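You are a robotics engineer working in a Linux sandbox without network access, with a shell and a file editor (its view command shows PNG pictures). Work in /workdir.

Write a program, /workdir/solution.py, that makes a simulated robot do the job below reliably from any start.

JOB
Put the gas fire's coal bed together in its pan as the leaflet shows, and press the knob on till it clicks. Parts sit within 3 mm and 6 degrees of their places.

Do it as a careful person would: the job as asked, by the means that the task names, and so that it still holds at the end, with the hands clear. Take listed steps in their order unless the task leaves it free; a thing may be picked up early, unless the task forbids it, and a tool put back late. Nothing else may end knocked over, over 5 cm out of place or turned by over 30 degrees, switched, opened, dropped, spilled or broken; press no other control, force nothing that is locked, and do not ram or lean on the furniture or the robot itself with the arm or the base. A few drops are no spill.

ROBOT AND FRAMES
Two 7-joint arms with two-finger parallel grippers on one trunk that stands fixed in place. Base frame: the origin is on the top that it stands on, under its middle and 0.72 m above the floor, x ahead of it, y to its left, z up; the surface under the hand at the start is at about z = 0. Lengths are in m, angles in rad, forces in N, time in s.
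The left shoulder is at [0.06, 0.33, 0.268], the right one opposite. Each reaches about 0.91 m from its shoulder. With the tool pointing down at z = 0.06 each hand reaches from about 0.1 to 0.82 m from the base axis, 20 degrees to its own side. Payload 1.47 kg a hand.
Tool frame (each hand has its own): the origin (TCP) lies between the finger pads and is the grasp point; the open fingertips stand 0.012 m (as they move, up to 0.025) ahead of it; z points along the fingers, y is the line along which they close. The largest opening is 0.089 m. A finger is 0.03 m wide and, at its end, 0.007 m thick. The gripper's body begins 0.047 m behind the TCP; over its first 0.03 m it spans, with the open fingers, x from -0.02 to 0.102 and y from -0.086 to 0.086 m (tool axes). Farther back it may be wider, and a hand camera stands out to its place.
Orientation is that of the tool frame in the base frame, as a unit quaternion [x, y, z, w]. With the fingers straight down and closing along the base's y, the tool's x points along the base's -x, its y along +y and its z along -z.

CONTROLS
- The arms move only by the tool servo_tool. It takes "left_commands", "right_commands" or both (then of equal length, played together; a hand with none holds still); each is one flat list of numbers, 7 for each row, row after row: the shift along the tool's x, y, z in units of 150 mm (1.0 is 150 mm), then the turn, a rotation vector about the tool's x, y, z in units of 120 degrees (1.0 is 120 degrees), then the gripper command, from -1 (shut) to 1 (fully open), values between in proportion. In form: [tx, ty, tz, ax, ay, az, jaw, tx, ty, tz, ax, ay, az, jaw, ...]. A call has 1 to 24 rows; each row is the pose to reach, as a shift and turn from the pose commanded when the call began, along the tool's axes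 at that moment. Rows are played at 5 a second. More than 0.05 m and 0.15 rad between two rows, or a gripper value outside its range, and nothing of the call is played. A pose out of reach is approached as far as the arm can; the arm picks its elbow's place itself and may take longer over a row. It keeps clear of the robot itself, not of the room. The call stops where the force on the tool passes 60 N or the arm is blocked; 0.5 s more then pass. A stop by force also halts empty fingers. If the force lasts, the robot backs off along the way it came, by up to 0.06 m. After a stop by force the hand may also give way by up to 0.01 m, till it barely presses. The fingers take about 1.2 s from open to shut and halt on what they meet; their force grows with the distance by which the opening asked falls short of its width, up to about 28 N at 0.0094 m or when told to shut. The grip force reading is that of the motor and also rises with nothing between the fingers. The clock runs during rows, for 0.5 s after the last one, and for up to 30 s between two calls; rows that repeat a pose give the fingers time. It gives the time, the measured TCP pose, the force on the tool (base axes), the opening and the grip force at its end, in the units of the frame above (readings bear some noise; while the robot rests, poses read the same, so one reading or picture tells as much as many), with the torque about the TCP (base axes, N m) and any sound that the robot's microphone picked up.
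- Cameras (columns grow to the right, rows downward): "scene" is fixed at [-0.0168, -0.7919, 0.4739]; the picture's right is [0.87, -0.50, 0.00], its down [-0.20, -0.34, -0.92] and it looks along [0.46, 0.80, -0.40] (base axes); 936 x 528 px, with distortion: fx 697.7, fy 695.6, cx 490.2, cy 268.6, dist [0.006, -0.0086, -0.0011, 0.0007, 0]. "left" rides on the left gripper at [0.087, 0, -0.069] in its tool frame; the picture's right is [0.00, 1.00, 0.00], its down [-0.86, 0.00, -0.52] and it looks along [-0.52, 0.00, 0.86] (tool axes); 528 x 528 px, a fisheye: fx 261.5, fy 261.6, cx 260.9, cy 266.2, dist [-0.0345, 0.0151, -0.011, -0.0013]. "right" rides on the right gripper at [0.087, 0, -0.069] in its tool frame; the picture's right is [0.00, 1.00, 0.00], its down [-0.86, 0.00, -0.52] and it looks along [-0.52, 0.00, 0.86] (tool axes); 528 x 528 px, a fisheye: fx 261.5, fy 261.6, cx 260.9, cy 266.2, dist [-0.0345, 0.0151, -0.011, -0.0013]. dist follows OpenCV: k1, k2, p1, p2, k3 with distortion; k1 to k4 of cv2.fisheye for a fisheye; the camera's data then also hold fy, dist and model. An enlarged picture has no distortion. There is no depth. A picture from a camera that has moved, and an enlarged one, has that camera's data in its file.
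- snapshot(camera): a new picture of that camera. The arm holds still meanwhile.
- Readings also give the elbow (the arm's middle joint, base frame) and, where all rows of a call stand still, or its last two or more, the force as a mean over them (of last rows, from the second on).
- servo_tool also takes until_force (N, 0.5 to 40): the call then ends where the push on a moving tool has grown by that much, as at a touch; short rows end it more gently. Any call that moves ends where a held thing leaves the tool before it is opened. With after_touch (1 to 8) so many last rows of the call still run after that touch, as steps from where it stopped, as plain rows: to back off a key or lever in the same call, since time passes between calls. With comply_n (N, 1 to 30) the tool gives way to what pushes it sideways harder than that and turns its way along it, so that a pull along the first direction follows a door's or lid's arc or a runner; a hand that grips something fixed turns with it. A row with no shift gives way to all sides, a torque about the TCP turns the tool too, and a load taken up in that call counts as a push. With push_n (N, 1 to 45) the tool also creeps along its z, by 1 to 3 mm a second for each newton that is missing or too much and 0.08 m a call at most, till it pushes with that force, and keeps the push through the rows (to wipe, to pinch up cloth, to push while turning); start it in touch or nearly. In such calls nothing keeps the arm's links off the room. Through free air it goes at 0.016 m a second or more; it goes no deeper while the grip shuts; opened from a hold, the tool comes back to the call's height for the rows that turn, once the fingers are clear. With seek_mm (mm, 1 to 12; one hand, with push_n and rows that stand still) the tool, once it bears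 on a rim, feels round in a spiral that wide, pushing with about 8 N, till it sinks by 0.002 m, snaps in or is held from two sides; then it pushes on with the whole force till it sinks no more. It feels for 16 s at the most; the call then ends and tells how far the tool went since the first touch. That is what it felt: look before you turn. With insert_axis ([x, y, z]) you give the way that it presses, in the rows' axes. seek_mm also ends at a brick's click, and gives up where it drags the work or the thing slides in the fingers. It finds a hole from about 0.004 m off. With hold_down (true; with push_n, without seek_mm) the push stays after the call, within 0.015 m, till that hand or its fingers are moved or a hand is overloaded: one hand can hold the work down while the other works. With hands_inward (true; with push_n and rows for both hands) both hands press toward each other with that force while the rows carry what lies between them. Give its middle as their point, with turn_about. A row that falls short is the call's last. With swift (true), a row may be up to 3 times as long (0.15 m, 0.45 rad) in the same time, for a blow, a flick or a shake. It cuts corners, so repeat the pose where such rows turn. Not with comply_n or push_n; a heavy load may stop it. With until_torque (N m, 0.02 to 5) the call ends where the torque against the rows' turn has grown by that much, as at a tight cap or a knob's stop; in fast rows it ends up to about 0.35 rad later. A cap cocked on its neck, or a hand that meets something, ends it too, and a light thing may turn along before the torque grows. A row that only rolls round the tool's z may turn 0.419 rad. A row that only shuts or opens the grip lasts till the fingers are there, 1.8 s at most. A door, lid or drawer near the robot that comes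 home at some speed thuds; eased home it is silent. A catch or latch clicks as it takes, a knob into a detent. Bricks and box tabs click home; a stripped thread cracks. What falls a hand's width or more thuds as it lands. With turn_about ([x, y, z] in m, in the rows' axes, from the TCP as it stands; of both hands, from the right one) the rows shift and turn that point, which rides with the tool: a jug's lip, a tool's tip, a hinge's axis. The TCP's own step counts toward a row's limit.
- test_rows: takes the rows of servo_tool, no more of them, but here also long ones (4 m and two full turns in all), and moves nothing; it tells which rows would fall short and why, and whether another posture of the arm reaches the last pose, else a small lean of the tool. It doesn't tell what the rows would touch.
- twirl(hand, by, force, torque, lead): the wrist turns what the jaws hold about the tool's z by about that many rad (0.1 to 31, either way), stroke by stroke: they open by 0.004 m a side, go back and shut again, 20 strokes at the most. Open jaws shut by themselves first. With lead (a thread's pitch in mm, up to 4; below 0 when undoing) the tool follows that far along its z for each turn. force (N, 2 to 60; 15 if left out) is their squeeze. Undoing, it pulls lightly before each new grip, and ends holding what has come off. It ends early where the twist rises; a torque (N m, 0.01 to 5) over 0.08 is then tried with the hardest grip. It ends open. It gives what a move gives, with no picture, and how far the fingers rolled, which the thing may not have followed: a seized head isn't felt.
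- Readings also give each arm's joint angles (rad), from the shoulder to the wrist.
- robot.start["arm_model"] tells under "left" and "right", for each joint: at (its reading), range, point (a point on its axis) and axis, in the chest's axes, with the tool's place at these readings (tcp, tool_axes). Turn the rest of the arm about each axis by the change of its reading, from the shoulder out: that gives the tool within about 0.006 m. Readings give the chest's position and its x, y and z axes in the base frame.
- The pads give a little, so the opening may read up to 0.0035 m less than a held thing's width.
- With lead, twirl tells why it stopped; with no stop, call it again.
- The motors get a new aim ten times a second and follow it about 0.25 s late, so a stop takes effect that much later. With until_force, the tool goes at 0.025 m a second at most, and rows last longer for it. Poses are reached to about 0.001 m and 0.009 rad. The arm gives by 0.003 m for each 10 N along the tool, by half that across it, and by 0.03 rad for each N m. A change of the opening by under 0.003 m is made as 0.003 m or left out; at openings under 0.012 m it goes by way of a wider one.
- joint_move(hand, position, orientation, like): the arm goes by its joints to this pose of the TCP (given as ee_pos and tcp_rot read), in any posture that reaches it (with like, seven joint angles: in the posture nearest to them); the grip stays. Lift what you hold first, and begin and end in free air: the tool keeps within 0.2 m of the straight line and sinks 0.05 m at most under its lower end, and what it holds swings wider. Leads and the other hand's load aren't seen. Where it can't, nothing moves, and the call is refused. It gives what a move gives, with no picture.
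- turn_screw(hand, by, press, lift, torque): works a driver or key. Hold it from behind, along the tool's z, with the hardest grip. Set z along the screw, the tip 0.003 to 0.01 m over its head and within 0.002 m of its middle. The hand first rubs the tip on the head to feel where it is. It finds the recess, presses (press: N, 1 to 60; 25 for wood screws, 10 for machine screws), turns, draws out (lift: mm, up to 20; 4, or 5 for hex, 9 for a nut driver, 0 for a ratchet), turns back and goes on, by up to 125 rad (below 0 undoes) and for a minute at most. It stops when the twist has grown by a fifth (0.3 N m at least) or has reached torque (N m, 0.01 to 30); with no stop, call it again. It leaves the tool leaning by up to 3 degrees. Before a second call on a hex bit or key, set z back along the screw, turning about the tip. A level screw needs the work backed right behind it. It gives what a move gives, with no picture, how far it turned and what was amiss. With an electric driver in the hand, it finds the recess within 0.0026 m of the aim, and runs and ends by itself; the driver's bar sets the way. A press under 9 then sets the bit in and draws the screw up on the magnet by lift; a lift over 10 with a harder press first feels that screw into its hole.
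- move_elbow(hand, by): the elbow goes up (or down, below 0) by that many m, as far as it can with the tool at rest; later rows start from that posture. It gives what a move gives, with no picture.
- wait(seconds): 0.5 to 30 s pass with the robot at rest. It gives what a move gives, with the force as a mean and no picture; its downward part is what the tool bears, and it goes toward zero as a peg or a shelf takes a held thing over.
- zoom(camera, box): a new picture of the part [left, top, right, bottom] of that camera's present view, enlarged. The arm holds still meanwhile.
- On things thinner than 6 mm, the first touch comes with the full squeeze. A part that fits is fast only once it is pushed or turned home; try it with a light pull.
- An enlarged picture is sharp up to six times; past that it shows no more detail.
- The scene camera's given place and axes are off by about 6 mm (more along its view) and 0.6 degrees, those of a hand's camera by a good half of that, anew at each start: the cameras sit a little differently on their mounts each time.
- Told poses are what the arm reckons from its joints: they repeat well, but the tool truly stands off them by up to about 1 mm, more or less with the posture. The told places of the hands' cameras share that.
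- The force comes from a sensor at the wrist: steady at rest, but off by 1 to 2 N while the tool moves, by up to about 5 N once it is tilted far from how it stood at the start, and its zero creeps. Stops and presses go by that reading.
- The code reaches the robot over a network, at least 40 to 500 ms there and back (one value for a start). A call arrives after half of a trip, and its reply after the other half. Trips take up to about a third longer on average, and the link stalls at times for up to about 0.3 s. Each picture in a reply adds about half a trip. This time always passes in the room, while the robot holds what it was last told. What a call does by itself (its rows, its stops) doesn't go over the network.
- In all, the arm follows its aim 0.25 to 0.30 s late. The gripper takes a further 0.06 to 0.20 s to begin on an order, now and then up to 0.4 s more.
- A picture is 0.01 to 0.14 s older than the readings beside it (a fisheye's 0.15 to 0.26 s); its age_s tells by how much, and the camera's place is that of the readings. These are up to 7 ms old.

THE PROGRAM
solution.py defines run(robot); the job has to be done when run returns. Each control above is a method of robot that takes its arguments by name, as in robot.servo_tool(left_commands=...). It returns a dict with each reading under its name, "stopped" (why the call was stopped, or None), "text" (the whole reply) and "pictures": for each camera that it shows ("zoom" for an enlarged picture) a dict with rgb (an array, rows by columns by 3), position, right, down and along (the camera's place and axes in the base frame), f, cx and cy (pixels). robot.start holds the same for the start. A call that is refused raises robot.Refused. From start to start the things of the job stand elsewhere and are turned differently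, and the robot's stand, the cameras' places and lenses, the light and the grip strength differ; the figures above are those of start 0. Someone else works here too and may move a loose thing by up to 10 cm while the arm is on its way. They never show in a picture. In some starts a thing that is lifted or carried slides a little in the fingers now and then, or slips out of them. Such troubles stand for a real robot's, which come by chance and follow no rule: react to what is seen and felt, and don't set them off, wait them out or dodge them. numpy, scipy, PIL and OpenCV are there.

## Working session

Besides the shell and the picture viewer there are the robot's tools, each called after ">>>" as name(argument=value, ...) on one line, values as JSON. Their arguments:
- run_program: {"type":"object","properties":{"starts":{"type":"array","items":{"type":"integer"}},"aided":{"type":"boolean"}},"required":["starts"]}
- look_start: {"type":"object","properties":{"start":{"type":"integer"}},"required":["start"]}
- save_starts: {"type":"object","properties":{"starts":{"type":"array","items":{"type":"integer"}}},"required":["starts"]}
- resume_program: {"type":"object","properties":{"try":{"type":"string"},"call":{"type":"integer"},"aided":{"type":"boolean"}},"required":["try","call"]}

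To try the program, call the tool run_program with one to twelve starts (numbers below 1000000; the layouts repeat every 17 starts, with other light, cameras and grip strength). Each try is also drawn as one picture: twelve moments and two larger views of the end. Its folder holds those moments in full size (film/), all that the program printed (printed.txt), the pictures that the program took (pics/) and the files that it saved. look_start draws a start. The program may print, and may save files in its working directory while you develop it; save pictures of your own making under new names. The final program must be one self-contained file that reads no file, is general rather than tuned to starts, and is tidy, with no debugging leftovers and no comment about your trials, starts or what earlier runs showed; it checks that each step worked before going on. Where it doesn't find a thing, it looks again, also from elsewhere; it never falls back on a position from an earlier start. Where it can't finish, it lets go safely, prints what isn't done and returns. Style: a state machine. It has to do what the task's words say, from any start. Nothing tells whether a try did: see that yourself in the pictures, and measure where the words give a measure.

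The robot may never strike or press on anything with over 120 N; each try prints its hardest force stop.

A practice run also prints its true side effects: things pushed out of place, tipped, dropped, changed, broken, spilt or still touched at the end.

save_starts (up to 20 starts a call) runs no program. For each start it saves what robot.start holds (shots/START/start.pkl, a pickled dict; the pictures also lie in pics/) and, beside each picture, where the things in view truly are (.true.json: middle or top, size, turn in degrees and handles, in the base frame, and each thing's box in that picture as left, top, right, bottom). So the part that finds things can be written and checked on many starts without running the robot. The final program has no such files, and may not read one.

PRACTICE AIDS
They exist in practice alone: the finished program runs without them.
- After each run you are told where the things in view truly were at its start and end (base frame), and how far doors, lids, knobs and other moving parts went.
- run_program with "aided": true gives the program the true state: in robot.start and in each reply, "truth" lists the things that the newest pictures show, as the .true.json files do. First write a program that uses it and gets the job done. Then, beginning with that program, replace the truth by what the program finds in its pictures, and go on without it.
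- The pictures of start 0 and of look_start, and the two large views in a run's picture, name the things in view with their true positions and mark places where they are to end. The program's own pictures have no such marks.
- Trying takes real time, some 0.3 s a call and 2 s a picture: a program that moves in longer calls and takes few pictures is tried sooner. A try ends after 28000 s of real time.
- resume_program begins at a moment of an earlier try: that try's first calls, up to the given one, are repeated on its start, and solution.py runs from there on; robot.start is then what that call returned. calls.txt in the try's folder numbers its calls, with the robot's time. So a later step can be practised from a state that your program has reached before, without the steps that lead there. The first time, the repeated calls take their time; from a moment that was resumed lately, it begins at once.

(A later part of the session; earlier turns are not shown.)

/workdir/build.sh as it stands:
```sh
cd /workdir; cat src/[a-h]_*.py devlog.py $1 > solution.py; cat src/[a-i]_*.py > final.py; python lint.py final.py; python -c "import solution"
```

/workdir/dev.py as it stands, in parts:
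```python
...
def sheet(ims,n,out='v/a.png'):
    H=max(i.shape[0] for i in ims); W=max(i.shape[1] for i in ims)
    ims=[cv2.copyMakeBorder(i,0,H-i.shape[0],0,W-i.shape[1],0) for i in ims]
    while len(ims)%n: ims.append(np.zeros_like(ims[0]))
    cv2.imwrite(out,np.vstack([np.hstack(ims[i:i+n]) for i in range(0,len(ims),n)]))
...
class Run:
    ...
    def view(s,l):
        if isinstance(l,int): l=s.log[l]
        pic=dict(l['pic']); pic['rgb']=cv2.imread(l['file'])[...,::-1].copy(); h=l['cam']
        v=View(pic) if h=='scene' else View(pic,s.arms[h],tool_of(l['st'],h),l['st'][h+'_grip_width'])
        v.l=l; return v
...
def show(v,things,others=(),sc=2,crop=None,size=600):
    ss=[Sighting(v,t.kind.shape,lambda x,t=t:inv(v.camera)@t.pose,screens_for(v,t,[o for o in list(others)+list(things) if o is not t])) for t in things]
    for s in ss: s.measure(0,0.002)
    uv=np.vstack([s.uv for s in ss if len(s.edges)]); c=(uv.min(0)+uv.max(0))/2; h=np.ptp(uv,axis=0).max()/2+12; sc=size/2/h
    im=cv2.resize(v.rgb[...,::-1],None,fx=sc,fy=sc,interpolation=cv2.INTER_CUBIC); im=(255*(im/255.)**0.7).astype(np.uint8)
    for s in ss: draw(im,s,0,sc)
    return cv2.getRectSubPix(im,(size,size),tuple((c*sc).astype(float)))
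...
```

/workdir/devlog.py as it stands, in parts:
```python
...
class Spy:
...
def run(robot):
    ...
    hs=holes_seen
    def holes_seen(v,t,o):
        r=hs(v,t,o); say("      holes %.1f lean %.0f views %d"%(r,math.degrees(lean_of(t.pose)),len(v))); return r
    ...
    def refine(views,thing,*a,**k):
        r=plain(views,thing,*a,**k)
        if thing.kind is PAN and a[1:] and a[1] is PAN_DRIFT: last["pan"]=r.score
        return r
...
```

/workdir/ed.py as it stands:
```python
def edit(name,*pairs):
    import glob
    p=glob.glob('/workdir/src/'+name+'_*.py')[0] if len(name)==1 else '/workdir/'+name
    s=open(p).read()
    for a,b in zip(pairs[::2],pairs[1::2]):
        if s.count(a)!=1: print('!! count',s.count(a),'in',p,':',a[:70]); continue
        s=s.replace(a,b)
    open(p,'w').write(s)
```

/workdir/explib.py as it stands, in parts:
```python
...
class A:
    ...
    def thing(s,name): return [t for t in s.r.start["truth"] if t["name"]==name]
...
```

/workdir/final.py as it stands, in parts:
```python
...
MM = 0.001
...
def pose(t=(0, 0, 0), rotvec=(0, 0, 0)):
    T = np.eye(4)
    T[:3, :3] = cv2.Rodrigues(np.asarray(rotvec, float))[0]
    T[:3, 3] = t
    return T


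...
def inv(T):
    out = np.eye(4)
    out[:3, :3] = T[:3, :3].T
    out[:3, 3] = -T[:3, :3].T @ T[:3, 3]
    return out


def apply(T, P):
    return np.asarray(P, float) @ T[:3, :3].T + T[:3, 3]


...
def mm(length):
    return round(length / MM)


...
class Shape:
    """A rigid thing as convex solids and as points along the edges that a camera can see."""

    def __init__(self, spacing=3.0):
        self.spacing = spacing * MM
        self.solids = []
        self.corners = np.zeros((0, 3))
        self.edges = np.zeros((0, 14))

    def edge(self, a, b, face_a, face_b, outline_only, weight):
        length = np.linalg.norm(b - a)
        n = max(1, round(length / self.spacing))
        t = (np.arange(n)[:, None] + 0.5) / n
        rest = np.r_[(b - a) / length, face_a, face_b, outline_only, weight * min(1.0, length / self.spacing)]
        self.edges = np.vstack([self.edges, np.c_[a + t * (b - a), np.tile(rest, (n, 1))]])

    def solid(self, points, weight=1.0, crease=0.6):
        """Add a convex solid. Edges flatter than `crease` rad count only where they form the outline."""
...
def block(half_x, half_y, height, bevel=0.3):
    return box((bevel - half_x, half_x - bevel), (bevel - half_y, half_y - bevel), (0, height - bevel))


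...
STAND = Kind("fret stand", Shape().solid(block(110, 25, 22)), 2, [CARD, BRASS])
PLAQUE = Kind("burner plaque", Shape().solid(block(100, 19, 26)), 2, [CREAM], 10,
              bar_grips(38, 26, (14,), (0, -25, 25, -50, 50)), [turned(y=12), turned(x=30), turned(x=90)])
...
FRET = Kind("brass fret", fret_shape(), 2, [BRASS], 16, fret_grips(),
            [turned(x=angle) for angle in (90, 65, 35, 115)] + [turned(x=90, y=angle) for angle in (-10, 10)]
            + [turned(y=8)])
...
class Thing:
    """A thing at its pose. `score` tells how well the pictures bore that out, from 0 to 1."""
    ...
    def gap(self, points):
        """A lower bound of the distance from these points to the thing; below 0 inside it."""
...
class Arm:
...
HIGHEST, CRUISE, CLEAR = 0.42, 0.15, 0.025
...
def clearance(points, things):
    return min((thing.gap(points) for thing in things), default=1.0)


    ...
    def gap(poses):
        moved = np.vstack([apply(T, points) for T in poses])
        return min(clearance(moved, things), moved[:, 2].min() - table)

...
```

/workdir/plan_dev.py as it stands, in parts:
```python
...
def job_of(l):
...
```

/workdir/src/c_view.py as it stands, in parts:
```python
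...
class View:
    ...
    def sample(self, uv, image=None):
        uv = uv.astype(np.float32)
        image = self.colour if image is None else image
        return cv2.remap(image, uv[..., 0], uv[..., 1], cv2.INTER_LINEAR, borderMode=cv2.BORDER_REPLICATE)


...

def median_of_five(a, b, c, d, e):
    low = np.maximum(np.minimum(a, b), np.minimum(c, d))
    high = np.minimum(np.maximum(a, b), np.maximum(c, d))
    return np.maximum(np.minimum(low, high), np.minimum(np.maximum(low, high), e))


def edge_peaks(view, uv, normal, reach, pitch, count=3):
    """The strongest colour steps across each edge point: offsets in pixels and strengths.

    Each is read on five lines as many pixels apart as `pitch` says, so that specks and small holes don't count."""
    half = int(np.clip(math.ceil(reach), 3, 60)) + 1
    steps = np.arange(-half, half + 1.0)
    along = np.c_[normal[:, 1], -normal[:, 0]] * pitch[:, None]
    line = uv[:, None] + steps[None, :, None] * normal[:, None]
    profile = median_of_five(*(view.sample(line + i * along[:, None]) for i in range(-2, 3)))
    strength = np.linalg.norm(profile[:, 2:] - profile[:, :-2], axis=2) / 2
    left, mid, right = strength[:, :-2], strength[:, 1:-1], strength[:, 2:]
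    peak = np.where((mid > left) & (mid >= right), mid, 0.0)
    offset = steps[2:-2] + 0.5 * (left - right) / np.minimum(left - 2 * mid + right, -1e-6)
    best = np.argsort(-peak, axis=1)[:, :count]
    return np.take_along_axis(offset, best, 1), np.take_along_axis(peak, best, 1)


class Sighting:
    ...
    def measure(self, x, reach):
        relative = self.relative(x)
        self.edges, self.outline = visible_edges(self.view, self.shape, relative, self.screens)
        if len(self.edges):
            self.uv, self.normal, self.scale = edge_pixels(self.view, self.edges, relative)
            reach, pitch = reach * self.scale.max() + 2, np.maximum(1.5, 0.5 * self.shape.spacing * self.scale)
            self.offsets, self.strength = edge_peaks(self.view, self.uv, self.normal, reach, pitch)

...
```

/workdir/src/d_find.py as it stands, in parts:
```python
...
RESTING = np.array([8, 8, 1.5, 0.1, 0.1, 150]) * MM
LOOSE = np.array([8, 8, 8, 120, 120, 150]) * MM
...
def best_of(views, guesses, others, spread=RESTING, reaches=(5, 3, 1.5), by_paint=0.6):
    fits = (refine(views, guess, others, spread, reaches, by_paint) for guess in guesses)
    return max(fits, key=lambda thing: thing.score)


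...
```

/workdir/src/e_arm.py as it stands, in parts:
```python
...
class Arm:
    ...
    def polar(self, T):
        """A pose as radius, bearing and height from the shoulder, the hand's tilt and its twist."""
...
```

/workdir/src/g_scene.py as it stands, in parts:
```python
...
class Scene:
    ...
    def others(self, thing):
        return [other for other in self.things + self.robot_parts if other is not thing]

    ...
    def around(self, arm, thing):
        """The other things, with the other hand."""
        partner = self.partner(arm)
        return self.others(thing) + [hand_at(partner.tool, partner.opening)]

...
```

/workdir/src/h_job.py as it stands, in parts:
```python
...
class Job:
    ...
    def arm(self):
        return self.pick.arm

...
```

View /workdir/v/a.png

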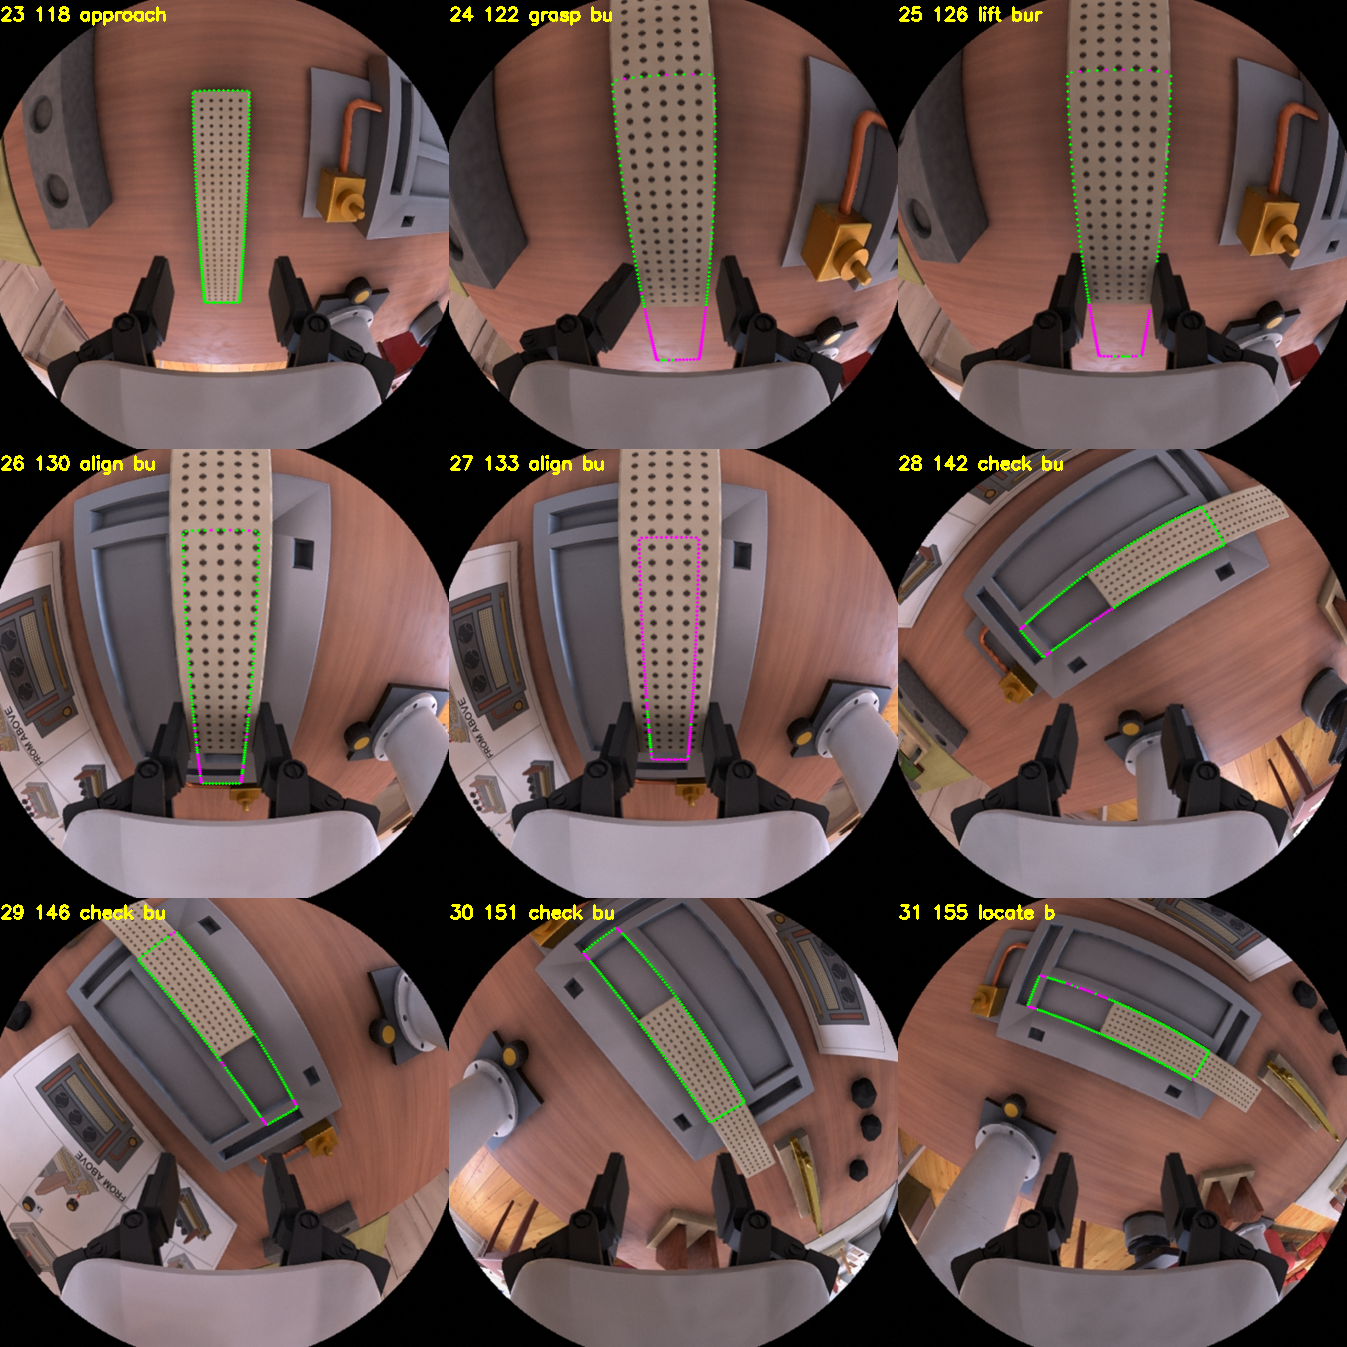

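```bash
cd /workdir && python - <<'E'
from ed import edit
edit('a','''    """A rigid thing as convex solids and as points along the edges that a camera can see."""

    def __init__(self, spacing=3.0):
        self.spacing = spacing * MM
''','''    """A rigid thing as convex solids and as points along the edges that a camera can see.

    A `pitted` one has many small dark holes in its faces."""

    def __init__(self, spacing=3.0, pitted=False):
        self.spacing, self.pitted = spacing * MM, pitted
''')
edit('b','Shape().solid(block(100, 19, 26))','Shape(pitted=True).solid(block(100, 19, 26))')
edit('c','''def median_of_five(a, b, c, d, e):
    low = np.maximum(np.minimum(a, b), np.minimum(c, d))
    high = np.minimum(np.maximum(a, b), np.maximum(c, d))
    return np.maximum(np.minimum(low, high), np.minimum(np.maximum(low, high), e))


def edge_peaks(view, uv, normal, reach, pitch, count=3):''','def edge_peaks(view, uv, normal, reach, pitch, merge, count=3):',
'''Each is read on five lines as many pixels apart as `pitch` says, so that specks and small holes don't count."""''',
'''Each is read on five lines, as many pixels apart as `pitch` says, of which `merge` makes one."""''',
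'profile = median_of_five(*(view.sample(line + i * along[:, None]) for i in range(-2, 3)))',
'profile = merge([view.sample(line + i * along[:, None]) for i in range(-2, 3)], axis=0)',
'''            self.offsets, self.strength = edge_peaks(self.view, self.uv, self.normal, reach, pitch)''',
'''            merge = np.max if self.shape.pitted else np.mean
            self.offsets, self.strength = edge_peaks(self.view, self.uv, self.normal, reach, pitch, merge)''')
edit('d','''def holes_seen(''','''def lengthwise(views, thing, others, spread):
    """A part's long edges match just as well where it is not. Gives it at the place along them that matches best."""
    if not thing.kind.turns:
        return thing
    steps = np.outer(np.arange(-0.1, 0.105, 0.01), np.eye(3)[thing.kind.half_size.argmax()])
    rival = best_of(views, [Thing(thing.kind, thing.pose @ pose(step)) for step in steps], others, spread, (7, 3, 1.5))
    return rival if rival.score > 1.1 * thing.score else thing


def holes_seen(''')
E
cat > t22.py <<'E'
from plan_dev import *
import time,collections
S=collections.defaultdict(list); t0=time.time()
for d in sorted(glob.glob('runs/'+sys.argv[1]+'*')):
    R=Run(d)
    for i,l in enumerate(R.log[:-1]):
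        tag=l['tag'].split()[0]
        if tag not in('approach','grasp','check'): continue
        job,sc,cur=job_of(R.log[i+1]); R.arms={a.name:a for a in job.arms}; v=R.view(l)
        if tag=='check' and not R.log[i+1]['tag'].startswith(('check','locate')): cur=[t for t,o in zip(sc.things,l['things']) if o[3]][0]
        r=refine([v],cur,sc.others(cur),LOOSE*0.35,(5,3,1.5),0.6)
        tr=[t for t in l['truth'] if t['name']==cur.kind.name]; err=lambda r:min([np.linalg.norm(r.middle-t['centre']) for t in tr],default=1)
        if not cur.kind.turns: S[cur.kind.name[-6:],tag,err(r)<0.008].append(round(r.score*100)); continue
        steps = np.outer(np.arange(-0.1, 0.105, 0.01), np.eye(3)[r.kind.half_size.argmax()])
        riv=[refine([v],Thing(r.kind,r.pose@pose(s)),sc.others(cur),LOOSE*0.35,(7,3,1.5),0.6) for s in steps]
        q=max([x for x in riv if np.linalg.norm(x.middle-r.middle)>0.005],key=lambda x:x.score)
        S[cur.kind.name[-6:],tag,err(r)<0.008].append('%d/%d%s'%(r.score*100,q.score*100,'*' if err(q)<0.008 else ''))
for k in sorted(S): print(k[0],k[1],bool(k[2]),*sorted(S[k]))
print(time.time()-t0)
E
python t22.py 019
```

```text
 cheek approach True 73/57* 73/61* 76/50 78/58* 79/54 83/54* 86/60* 89/49
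 cheek check True 72/46 72/51 75/38 75/58* 77/45 79/43 80/50* 81/48*
 cheek grasp True 77/64 83/58 84/56 84/77 85/38 85/48 86/47 87/78
d coal approach True 81 90 91 94 94 95 95 96 97 97 97 99
d coal check True 60 65 72 73 78 79 80 83 86 86 89 93
d coal grasp True 75 76 78 81 87 88 88 90 91 94 96 96
e knob approach True 69 84 95 96
e knob check True 89 90 92 93
e knob grasp True 77 80 84 96
plaque approach False 50/96* 66/98* 72/97* 73/97*
plaque approach True 81/64* 85/71 94/49 94/50 95/71 95/76* 96/79*
plaque check False 65/94* 66/98* 68/97*
plaque check True 93/87* 94/79 95/89* 96/76
plaque grasp False 34/84* 55/90* 57/93* 61/94* 64/95*
plaque grasp True 71/50* 79/55* 83/52* 90/90 91/90 93/70*
s fret approach False 75/69 81/71
s fret approach True 74/61 80/74
s fret check True 67/64 68/67 68/71 76/78
s fret grasp True 80/69 81/75 87/68 89/66
upport approach True 86/43 88/41 91/38 91/38 92/52*
upport check True 72/62* 74/76* 77/57 78/52
upport grasp True 87/58 90/68 93/50 93/53 93/54
17.392836332321167
```

```bash
cd /workdir && cat > t23.py <<'E'
from plan_dev import *
ims=[]
for d in sorted(glob.glob('runs/'+sys.argv[1]+'*')):
    R=Run(d)
    for i,l in enumerate(R.log[:-1]):
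        tag=l['tag'].split()[0]
        if tag not in('approach','grasp','check') or not l['tag'].endswith(('fret','plaque')): continue
        job,sc,cur=job_of(R.log[i+1]); R.arms={a.name:a for a in job.arms}; v=R.view(l)
        if tag=='check' and not R.log[i+1]['tag'].startswith(('check','locate')): cur=[t for t,o in zip(sc.things,l['things']) if o[3]][0]
        r=refine([v],cur,sc.others(cur),LOOSE*0.35,(5,3,1.5),0.6)
        tr=[t for t in l['truth'] if t['name']==cur.kind.name]; err=lambda r:min([np.linalg.norm(r.middle-t['centre']) for t in tr],default=1)
        steps = np.outer(np.arange(-0.1, 0.105, 0.01), np.eye(3)[r.kind.half_size.argmax()])
        riv=[refine([v],Thing(r.kind,r.pose@pose(s)),sc.others(cur),LOOSE*0.35,(7,3,1.5),0.6) for s in steps]
        q=max([x for x in riv if np.linalg.norm(x.middle-r.middle)>0.005],key=lambda x:x.score)
        if q.score>0.9*r.score and err(q)>0.008 or (cur.kind is FRET and err(r)>0.008):
            print(d,i,l['tag'],round(r.score,2),round(q.score,2),mm(err(r)),mm(err(q)),(inv(r.pose)@q.pose)[:3,3]*1000)
            ims+=[show(v,[r],sc.others(cur),size=400),show(v,[q],sc.others(cur),size=400)]
sheet(ims[:16],4)
E
python t23.py 019
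```

```text
runs/019_start115 65 grasp burner plaque 0.91 0.91 1 9 [10.029 -0.007  0.024]
runs/019_start115 78 grasp burner plaque 0.92 0.91 1 9 [10.015  0.003  0.033]
runs/019_start115 114 approach brass fret 0.76 0.69 8 19 [10.698  0.813 -5.452]
runs/019_start115 119 check brass fret 0.67 0.64 3 10 [ 6.707  0.55  -4.336]
runs/019_start118 74 approach brass fret 0.81 0.72 9 18 [-8.942 -0.035 -3.208]
runs/019_start118 75 grasp brass fret 0.81 0.75 3 9 [ 8.75   0.168 -2.893]
runs/019_start118 79 check brass fret 0.76 0.78 4 10 [9.783 1.007 1.976]
runs/019_start120 56 approach brass fret 0.8 0.74 3 11 [-7.938  1.117 -1.763]
runs/019_start120 61 check brass fret 0.69 0.71 4 9 [ 4.704 -0.74  -4.079]
runs/019_start124 60 check brass fret 0.69 0.67 1 11 [-10.758  -0.166   3.394]
```

View /workdir/v/a.png

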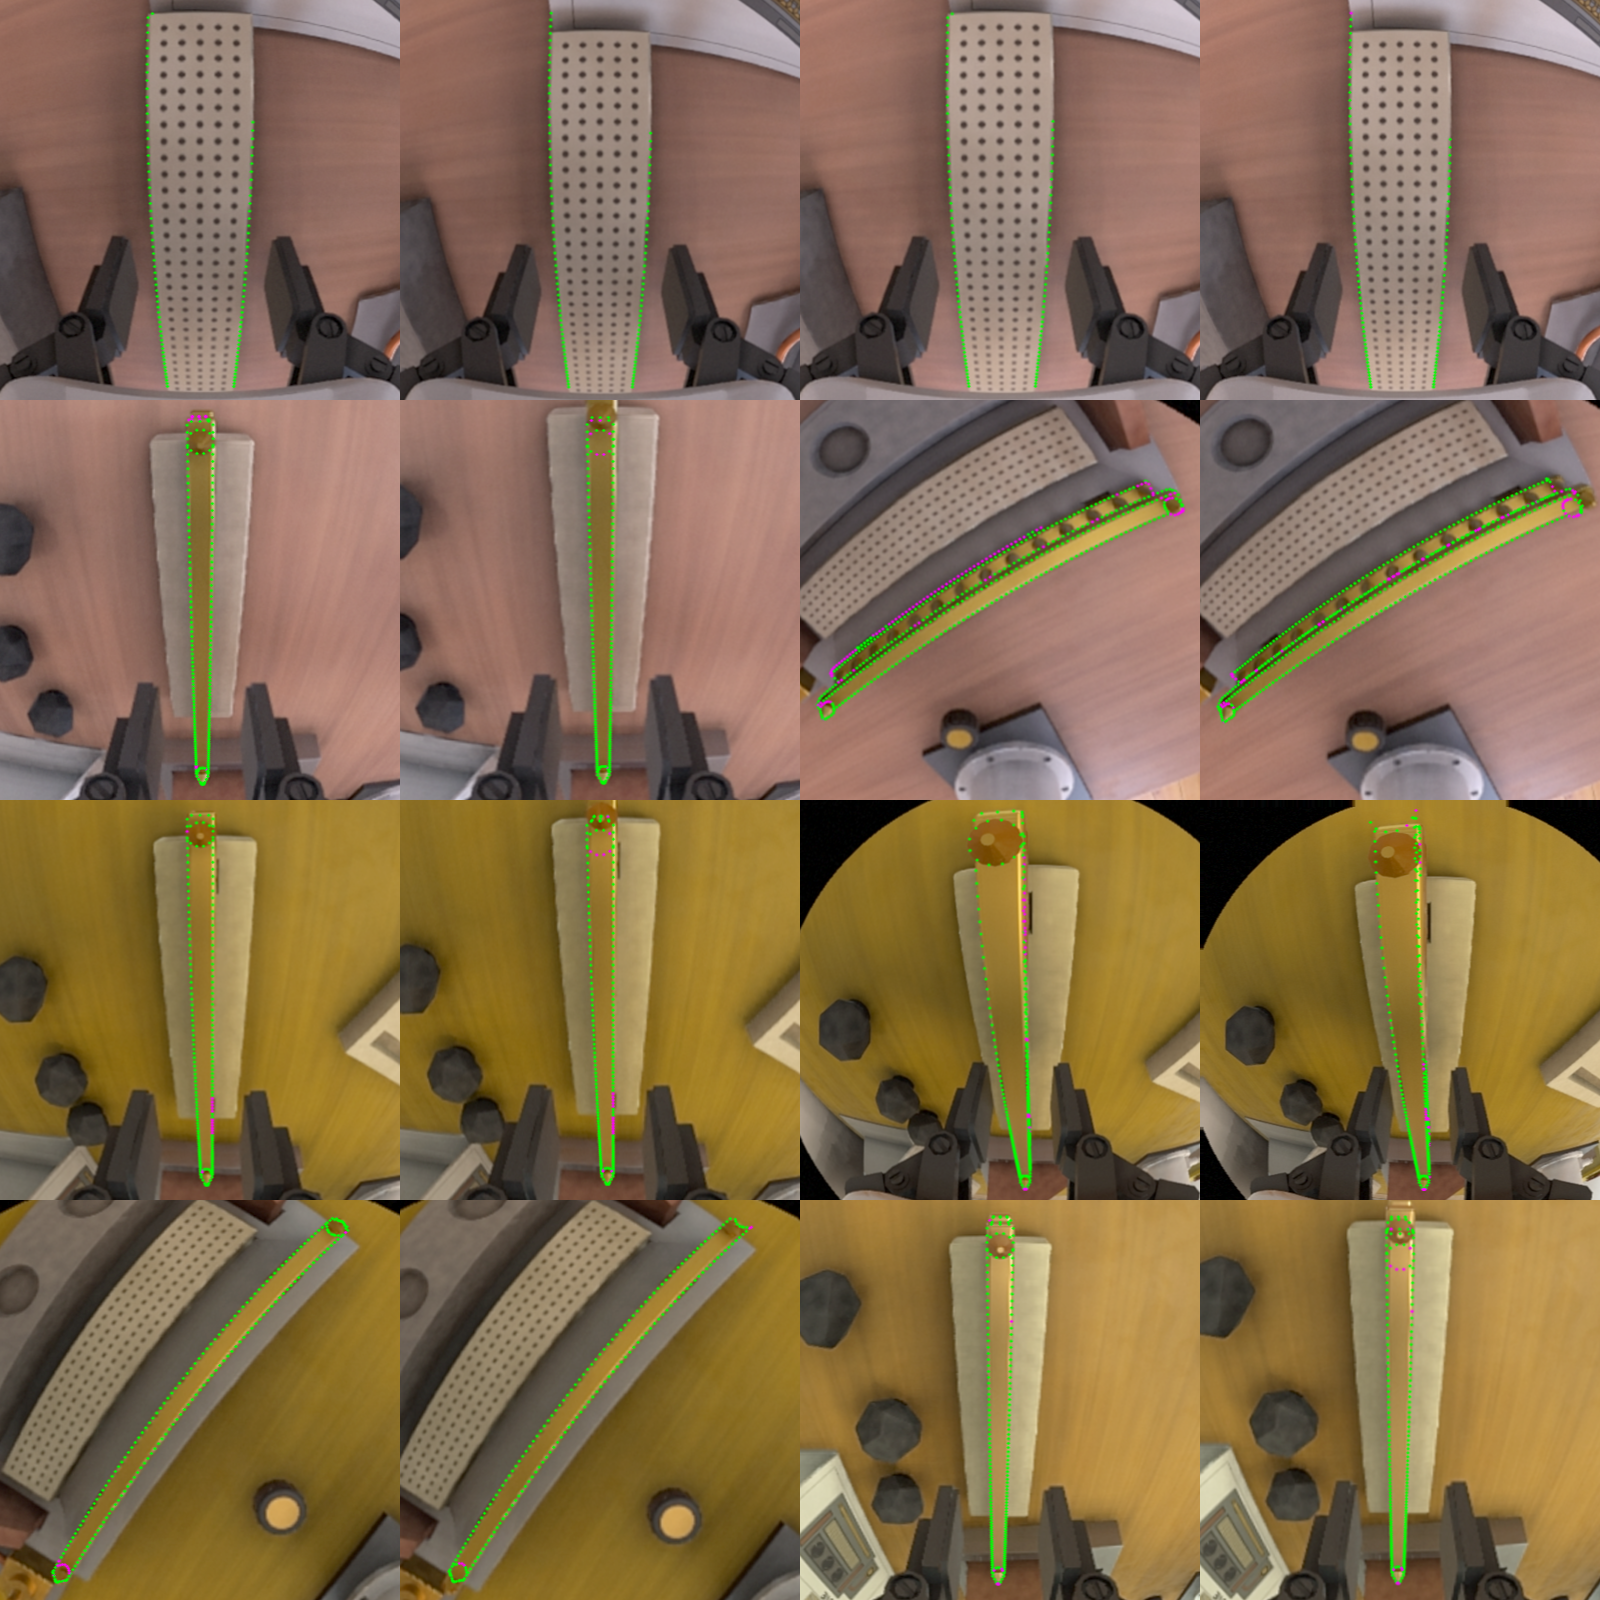

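```bash
cd /workdir && python - <<'E'
from ed import edit
edit('f','''    def gap(poses):
        moved = np.vstack([apply(T, points) for T in poses])
        return min(clearance(moved, things), moved[:, 2].min() - table)

    a, b = arm.polar(start), arm.polar(end)
    at_ends, tight = min(CLEAR, 0.8 * gap([start, end])), []
''','''    def gaps(poses):
        moved = np.vstack([apply(T, points) for T in poses])
        return np.minimum([thing.gap(moved) for thing in things] + [moved[:, 2].min() - table], CLEAR)

    a, b, at_ends = arm.polar(start), arm.polar(end), gaps([start, end])
    needed, tight = at_ends - 0.2 * np.abs(at_ends) - 0.001, []
''','''            gaps = gap(passed), gap(far) if far else 1.0
            if gaps[0] >= at_ends and gaps[1] >= CLEAR:
                yield poses
                clear += 1
            elif gaps[0] > min(at_ends, 0.004):
                tight.append((-sum(gaps), len(tight), poses))
''','''            least, midway = gaps(passed), gaps(far).min() if far else CLEAR
            if (least >= needed).all() and midway >= CLEAR:
                yield poses
                clear += 1
            elif (least >= np.minimum(needed, NARROW)).all() and midway >= NARROW:
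                tight.append((-least.min() - midway, len(tight), poses))
''','HIGHEST, CRUISE, CLEAR = 0.42, 0.15, 0.025','HIGHEST, CRUISE, CLEAR, NARROW = 0.42, 0.15, 0.025, 0.004')
edit('g','''        thing = best_of(views, starts, others, RESTING * (1, 1, 2, 1, 1, 1), (10, 5, 3, 1.5))
''','''        thing = best_of(views, starts, others, RESTING * (1, 1, 2, 1, 1, 1), (10, 5, 3, 1.5))
        thing = lengthwise(views, thing, others, RESTING)
''','''            if lying.score > 1.08 * thing.score:''','''            lying = lengthwise(views, lying, others, LOOSE)
            if lying.score > 1.08 * thing.score:''',
'''        seen = best_of([view], starts, self.around(view.arm, thing), spread)
''','''        others = self.around(view.arm, thing)
        seen = lengthwise([view], best_of([view], starts, others, spread), others, spread)
''','''            free = best_of(views, starts, others, LOOSE * 0.6, (6, 3, 2, 1.5))
''','''            free = lengthwise(views, best_of(views, starts, others, LOOSE * 0.6, (6, 3, 2, 1.5)), others, LOOSE * 0.6)
''')
E
sh build.sh
```

```text
(no output)
```

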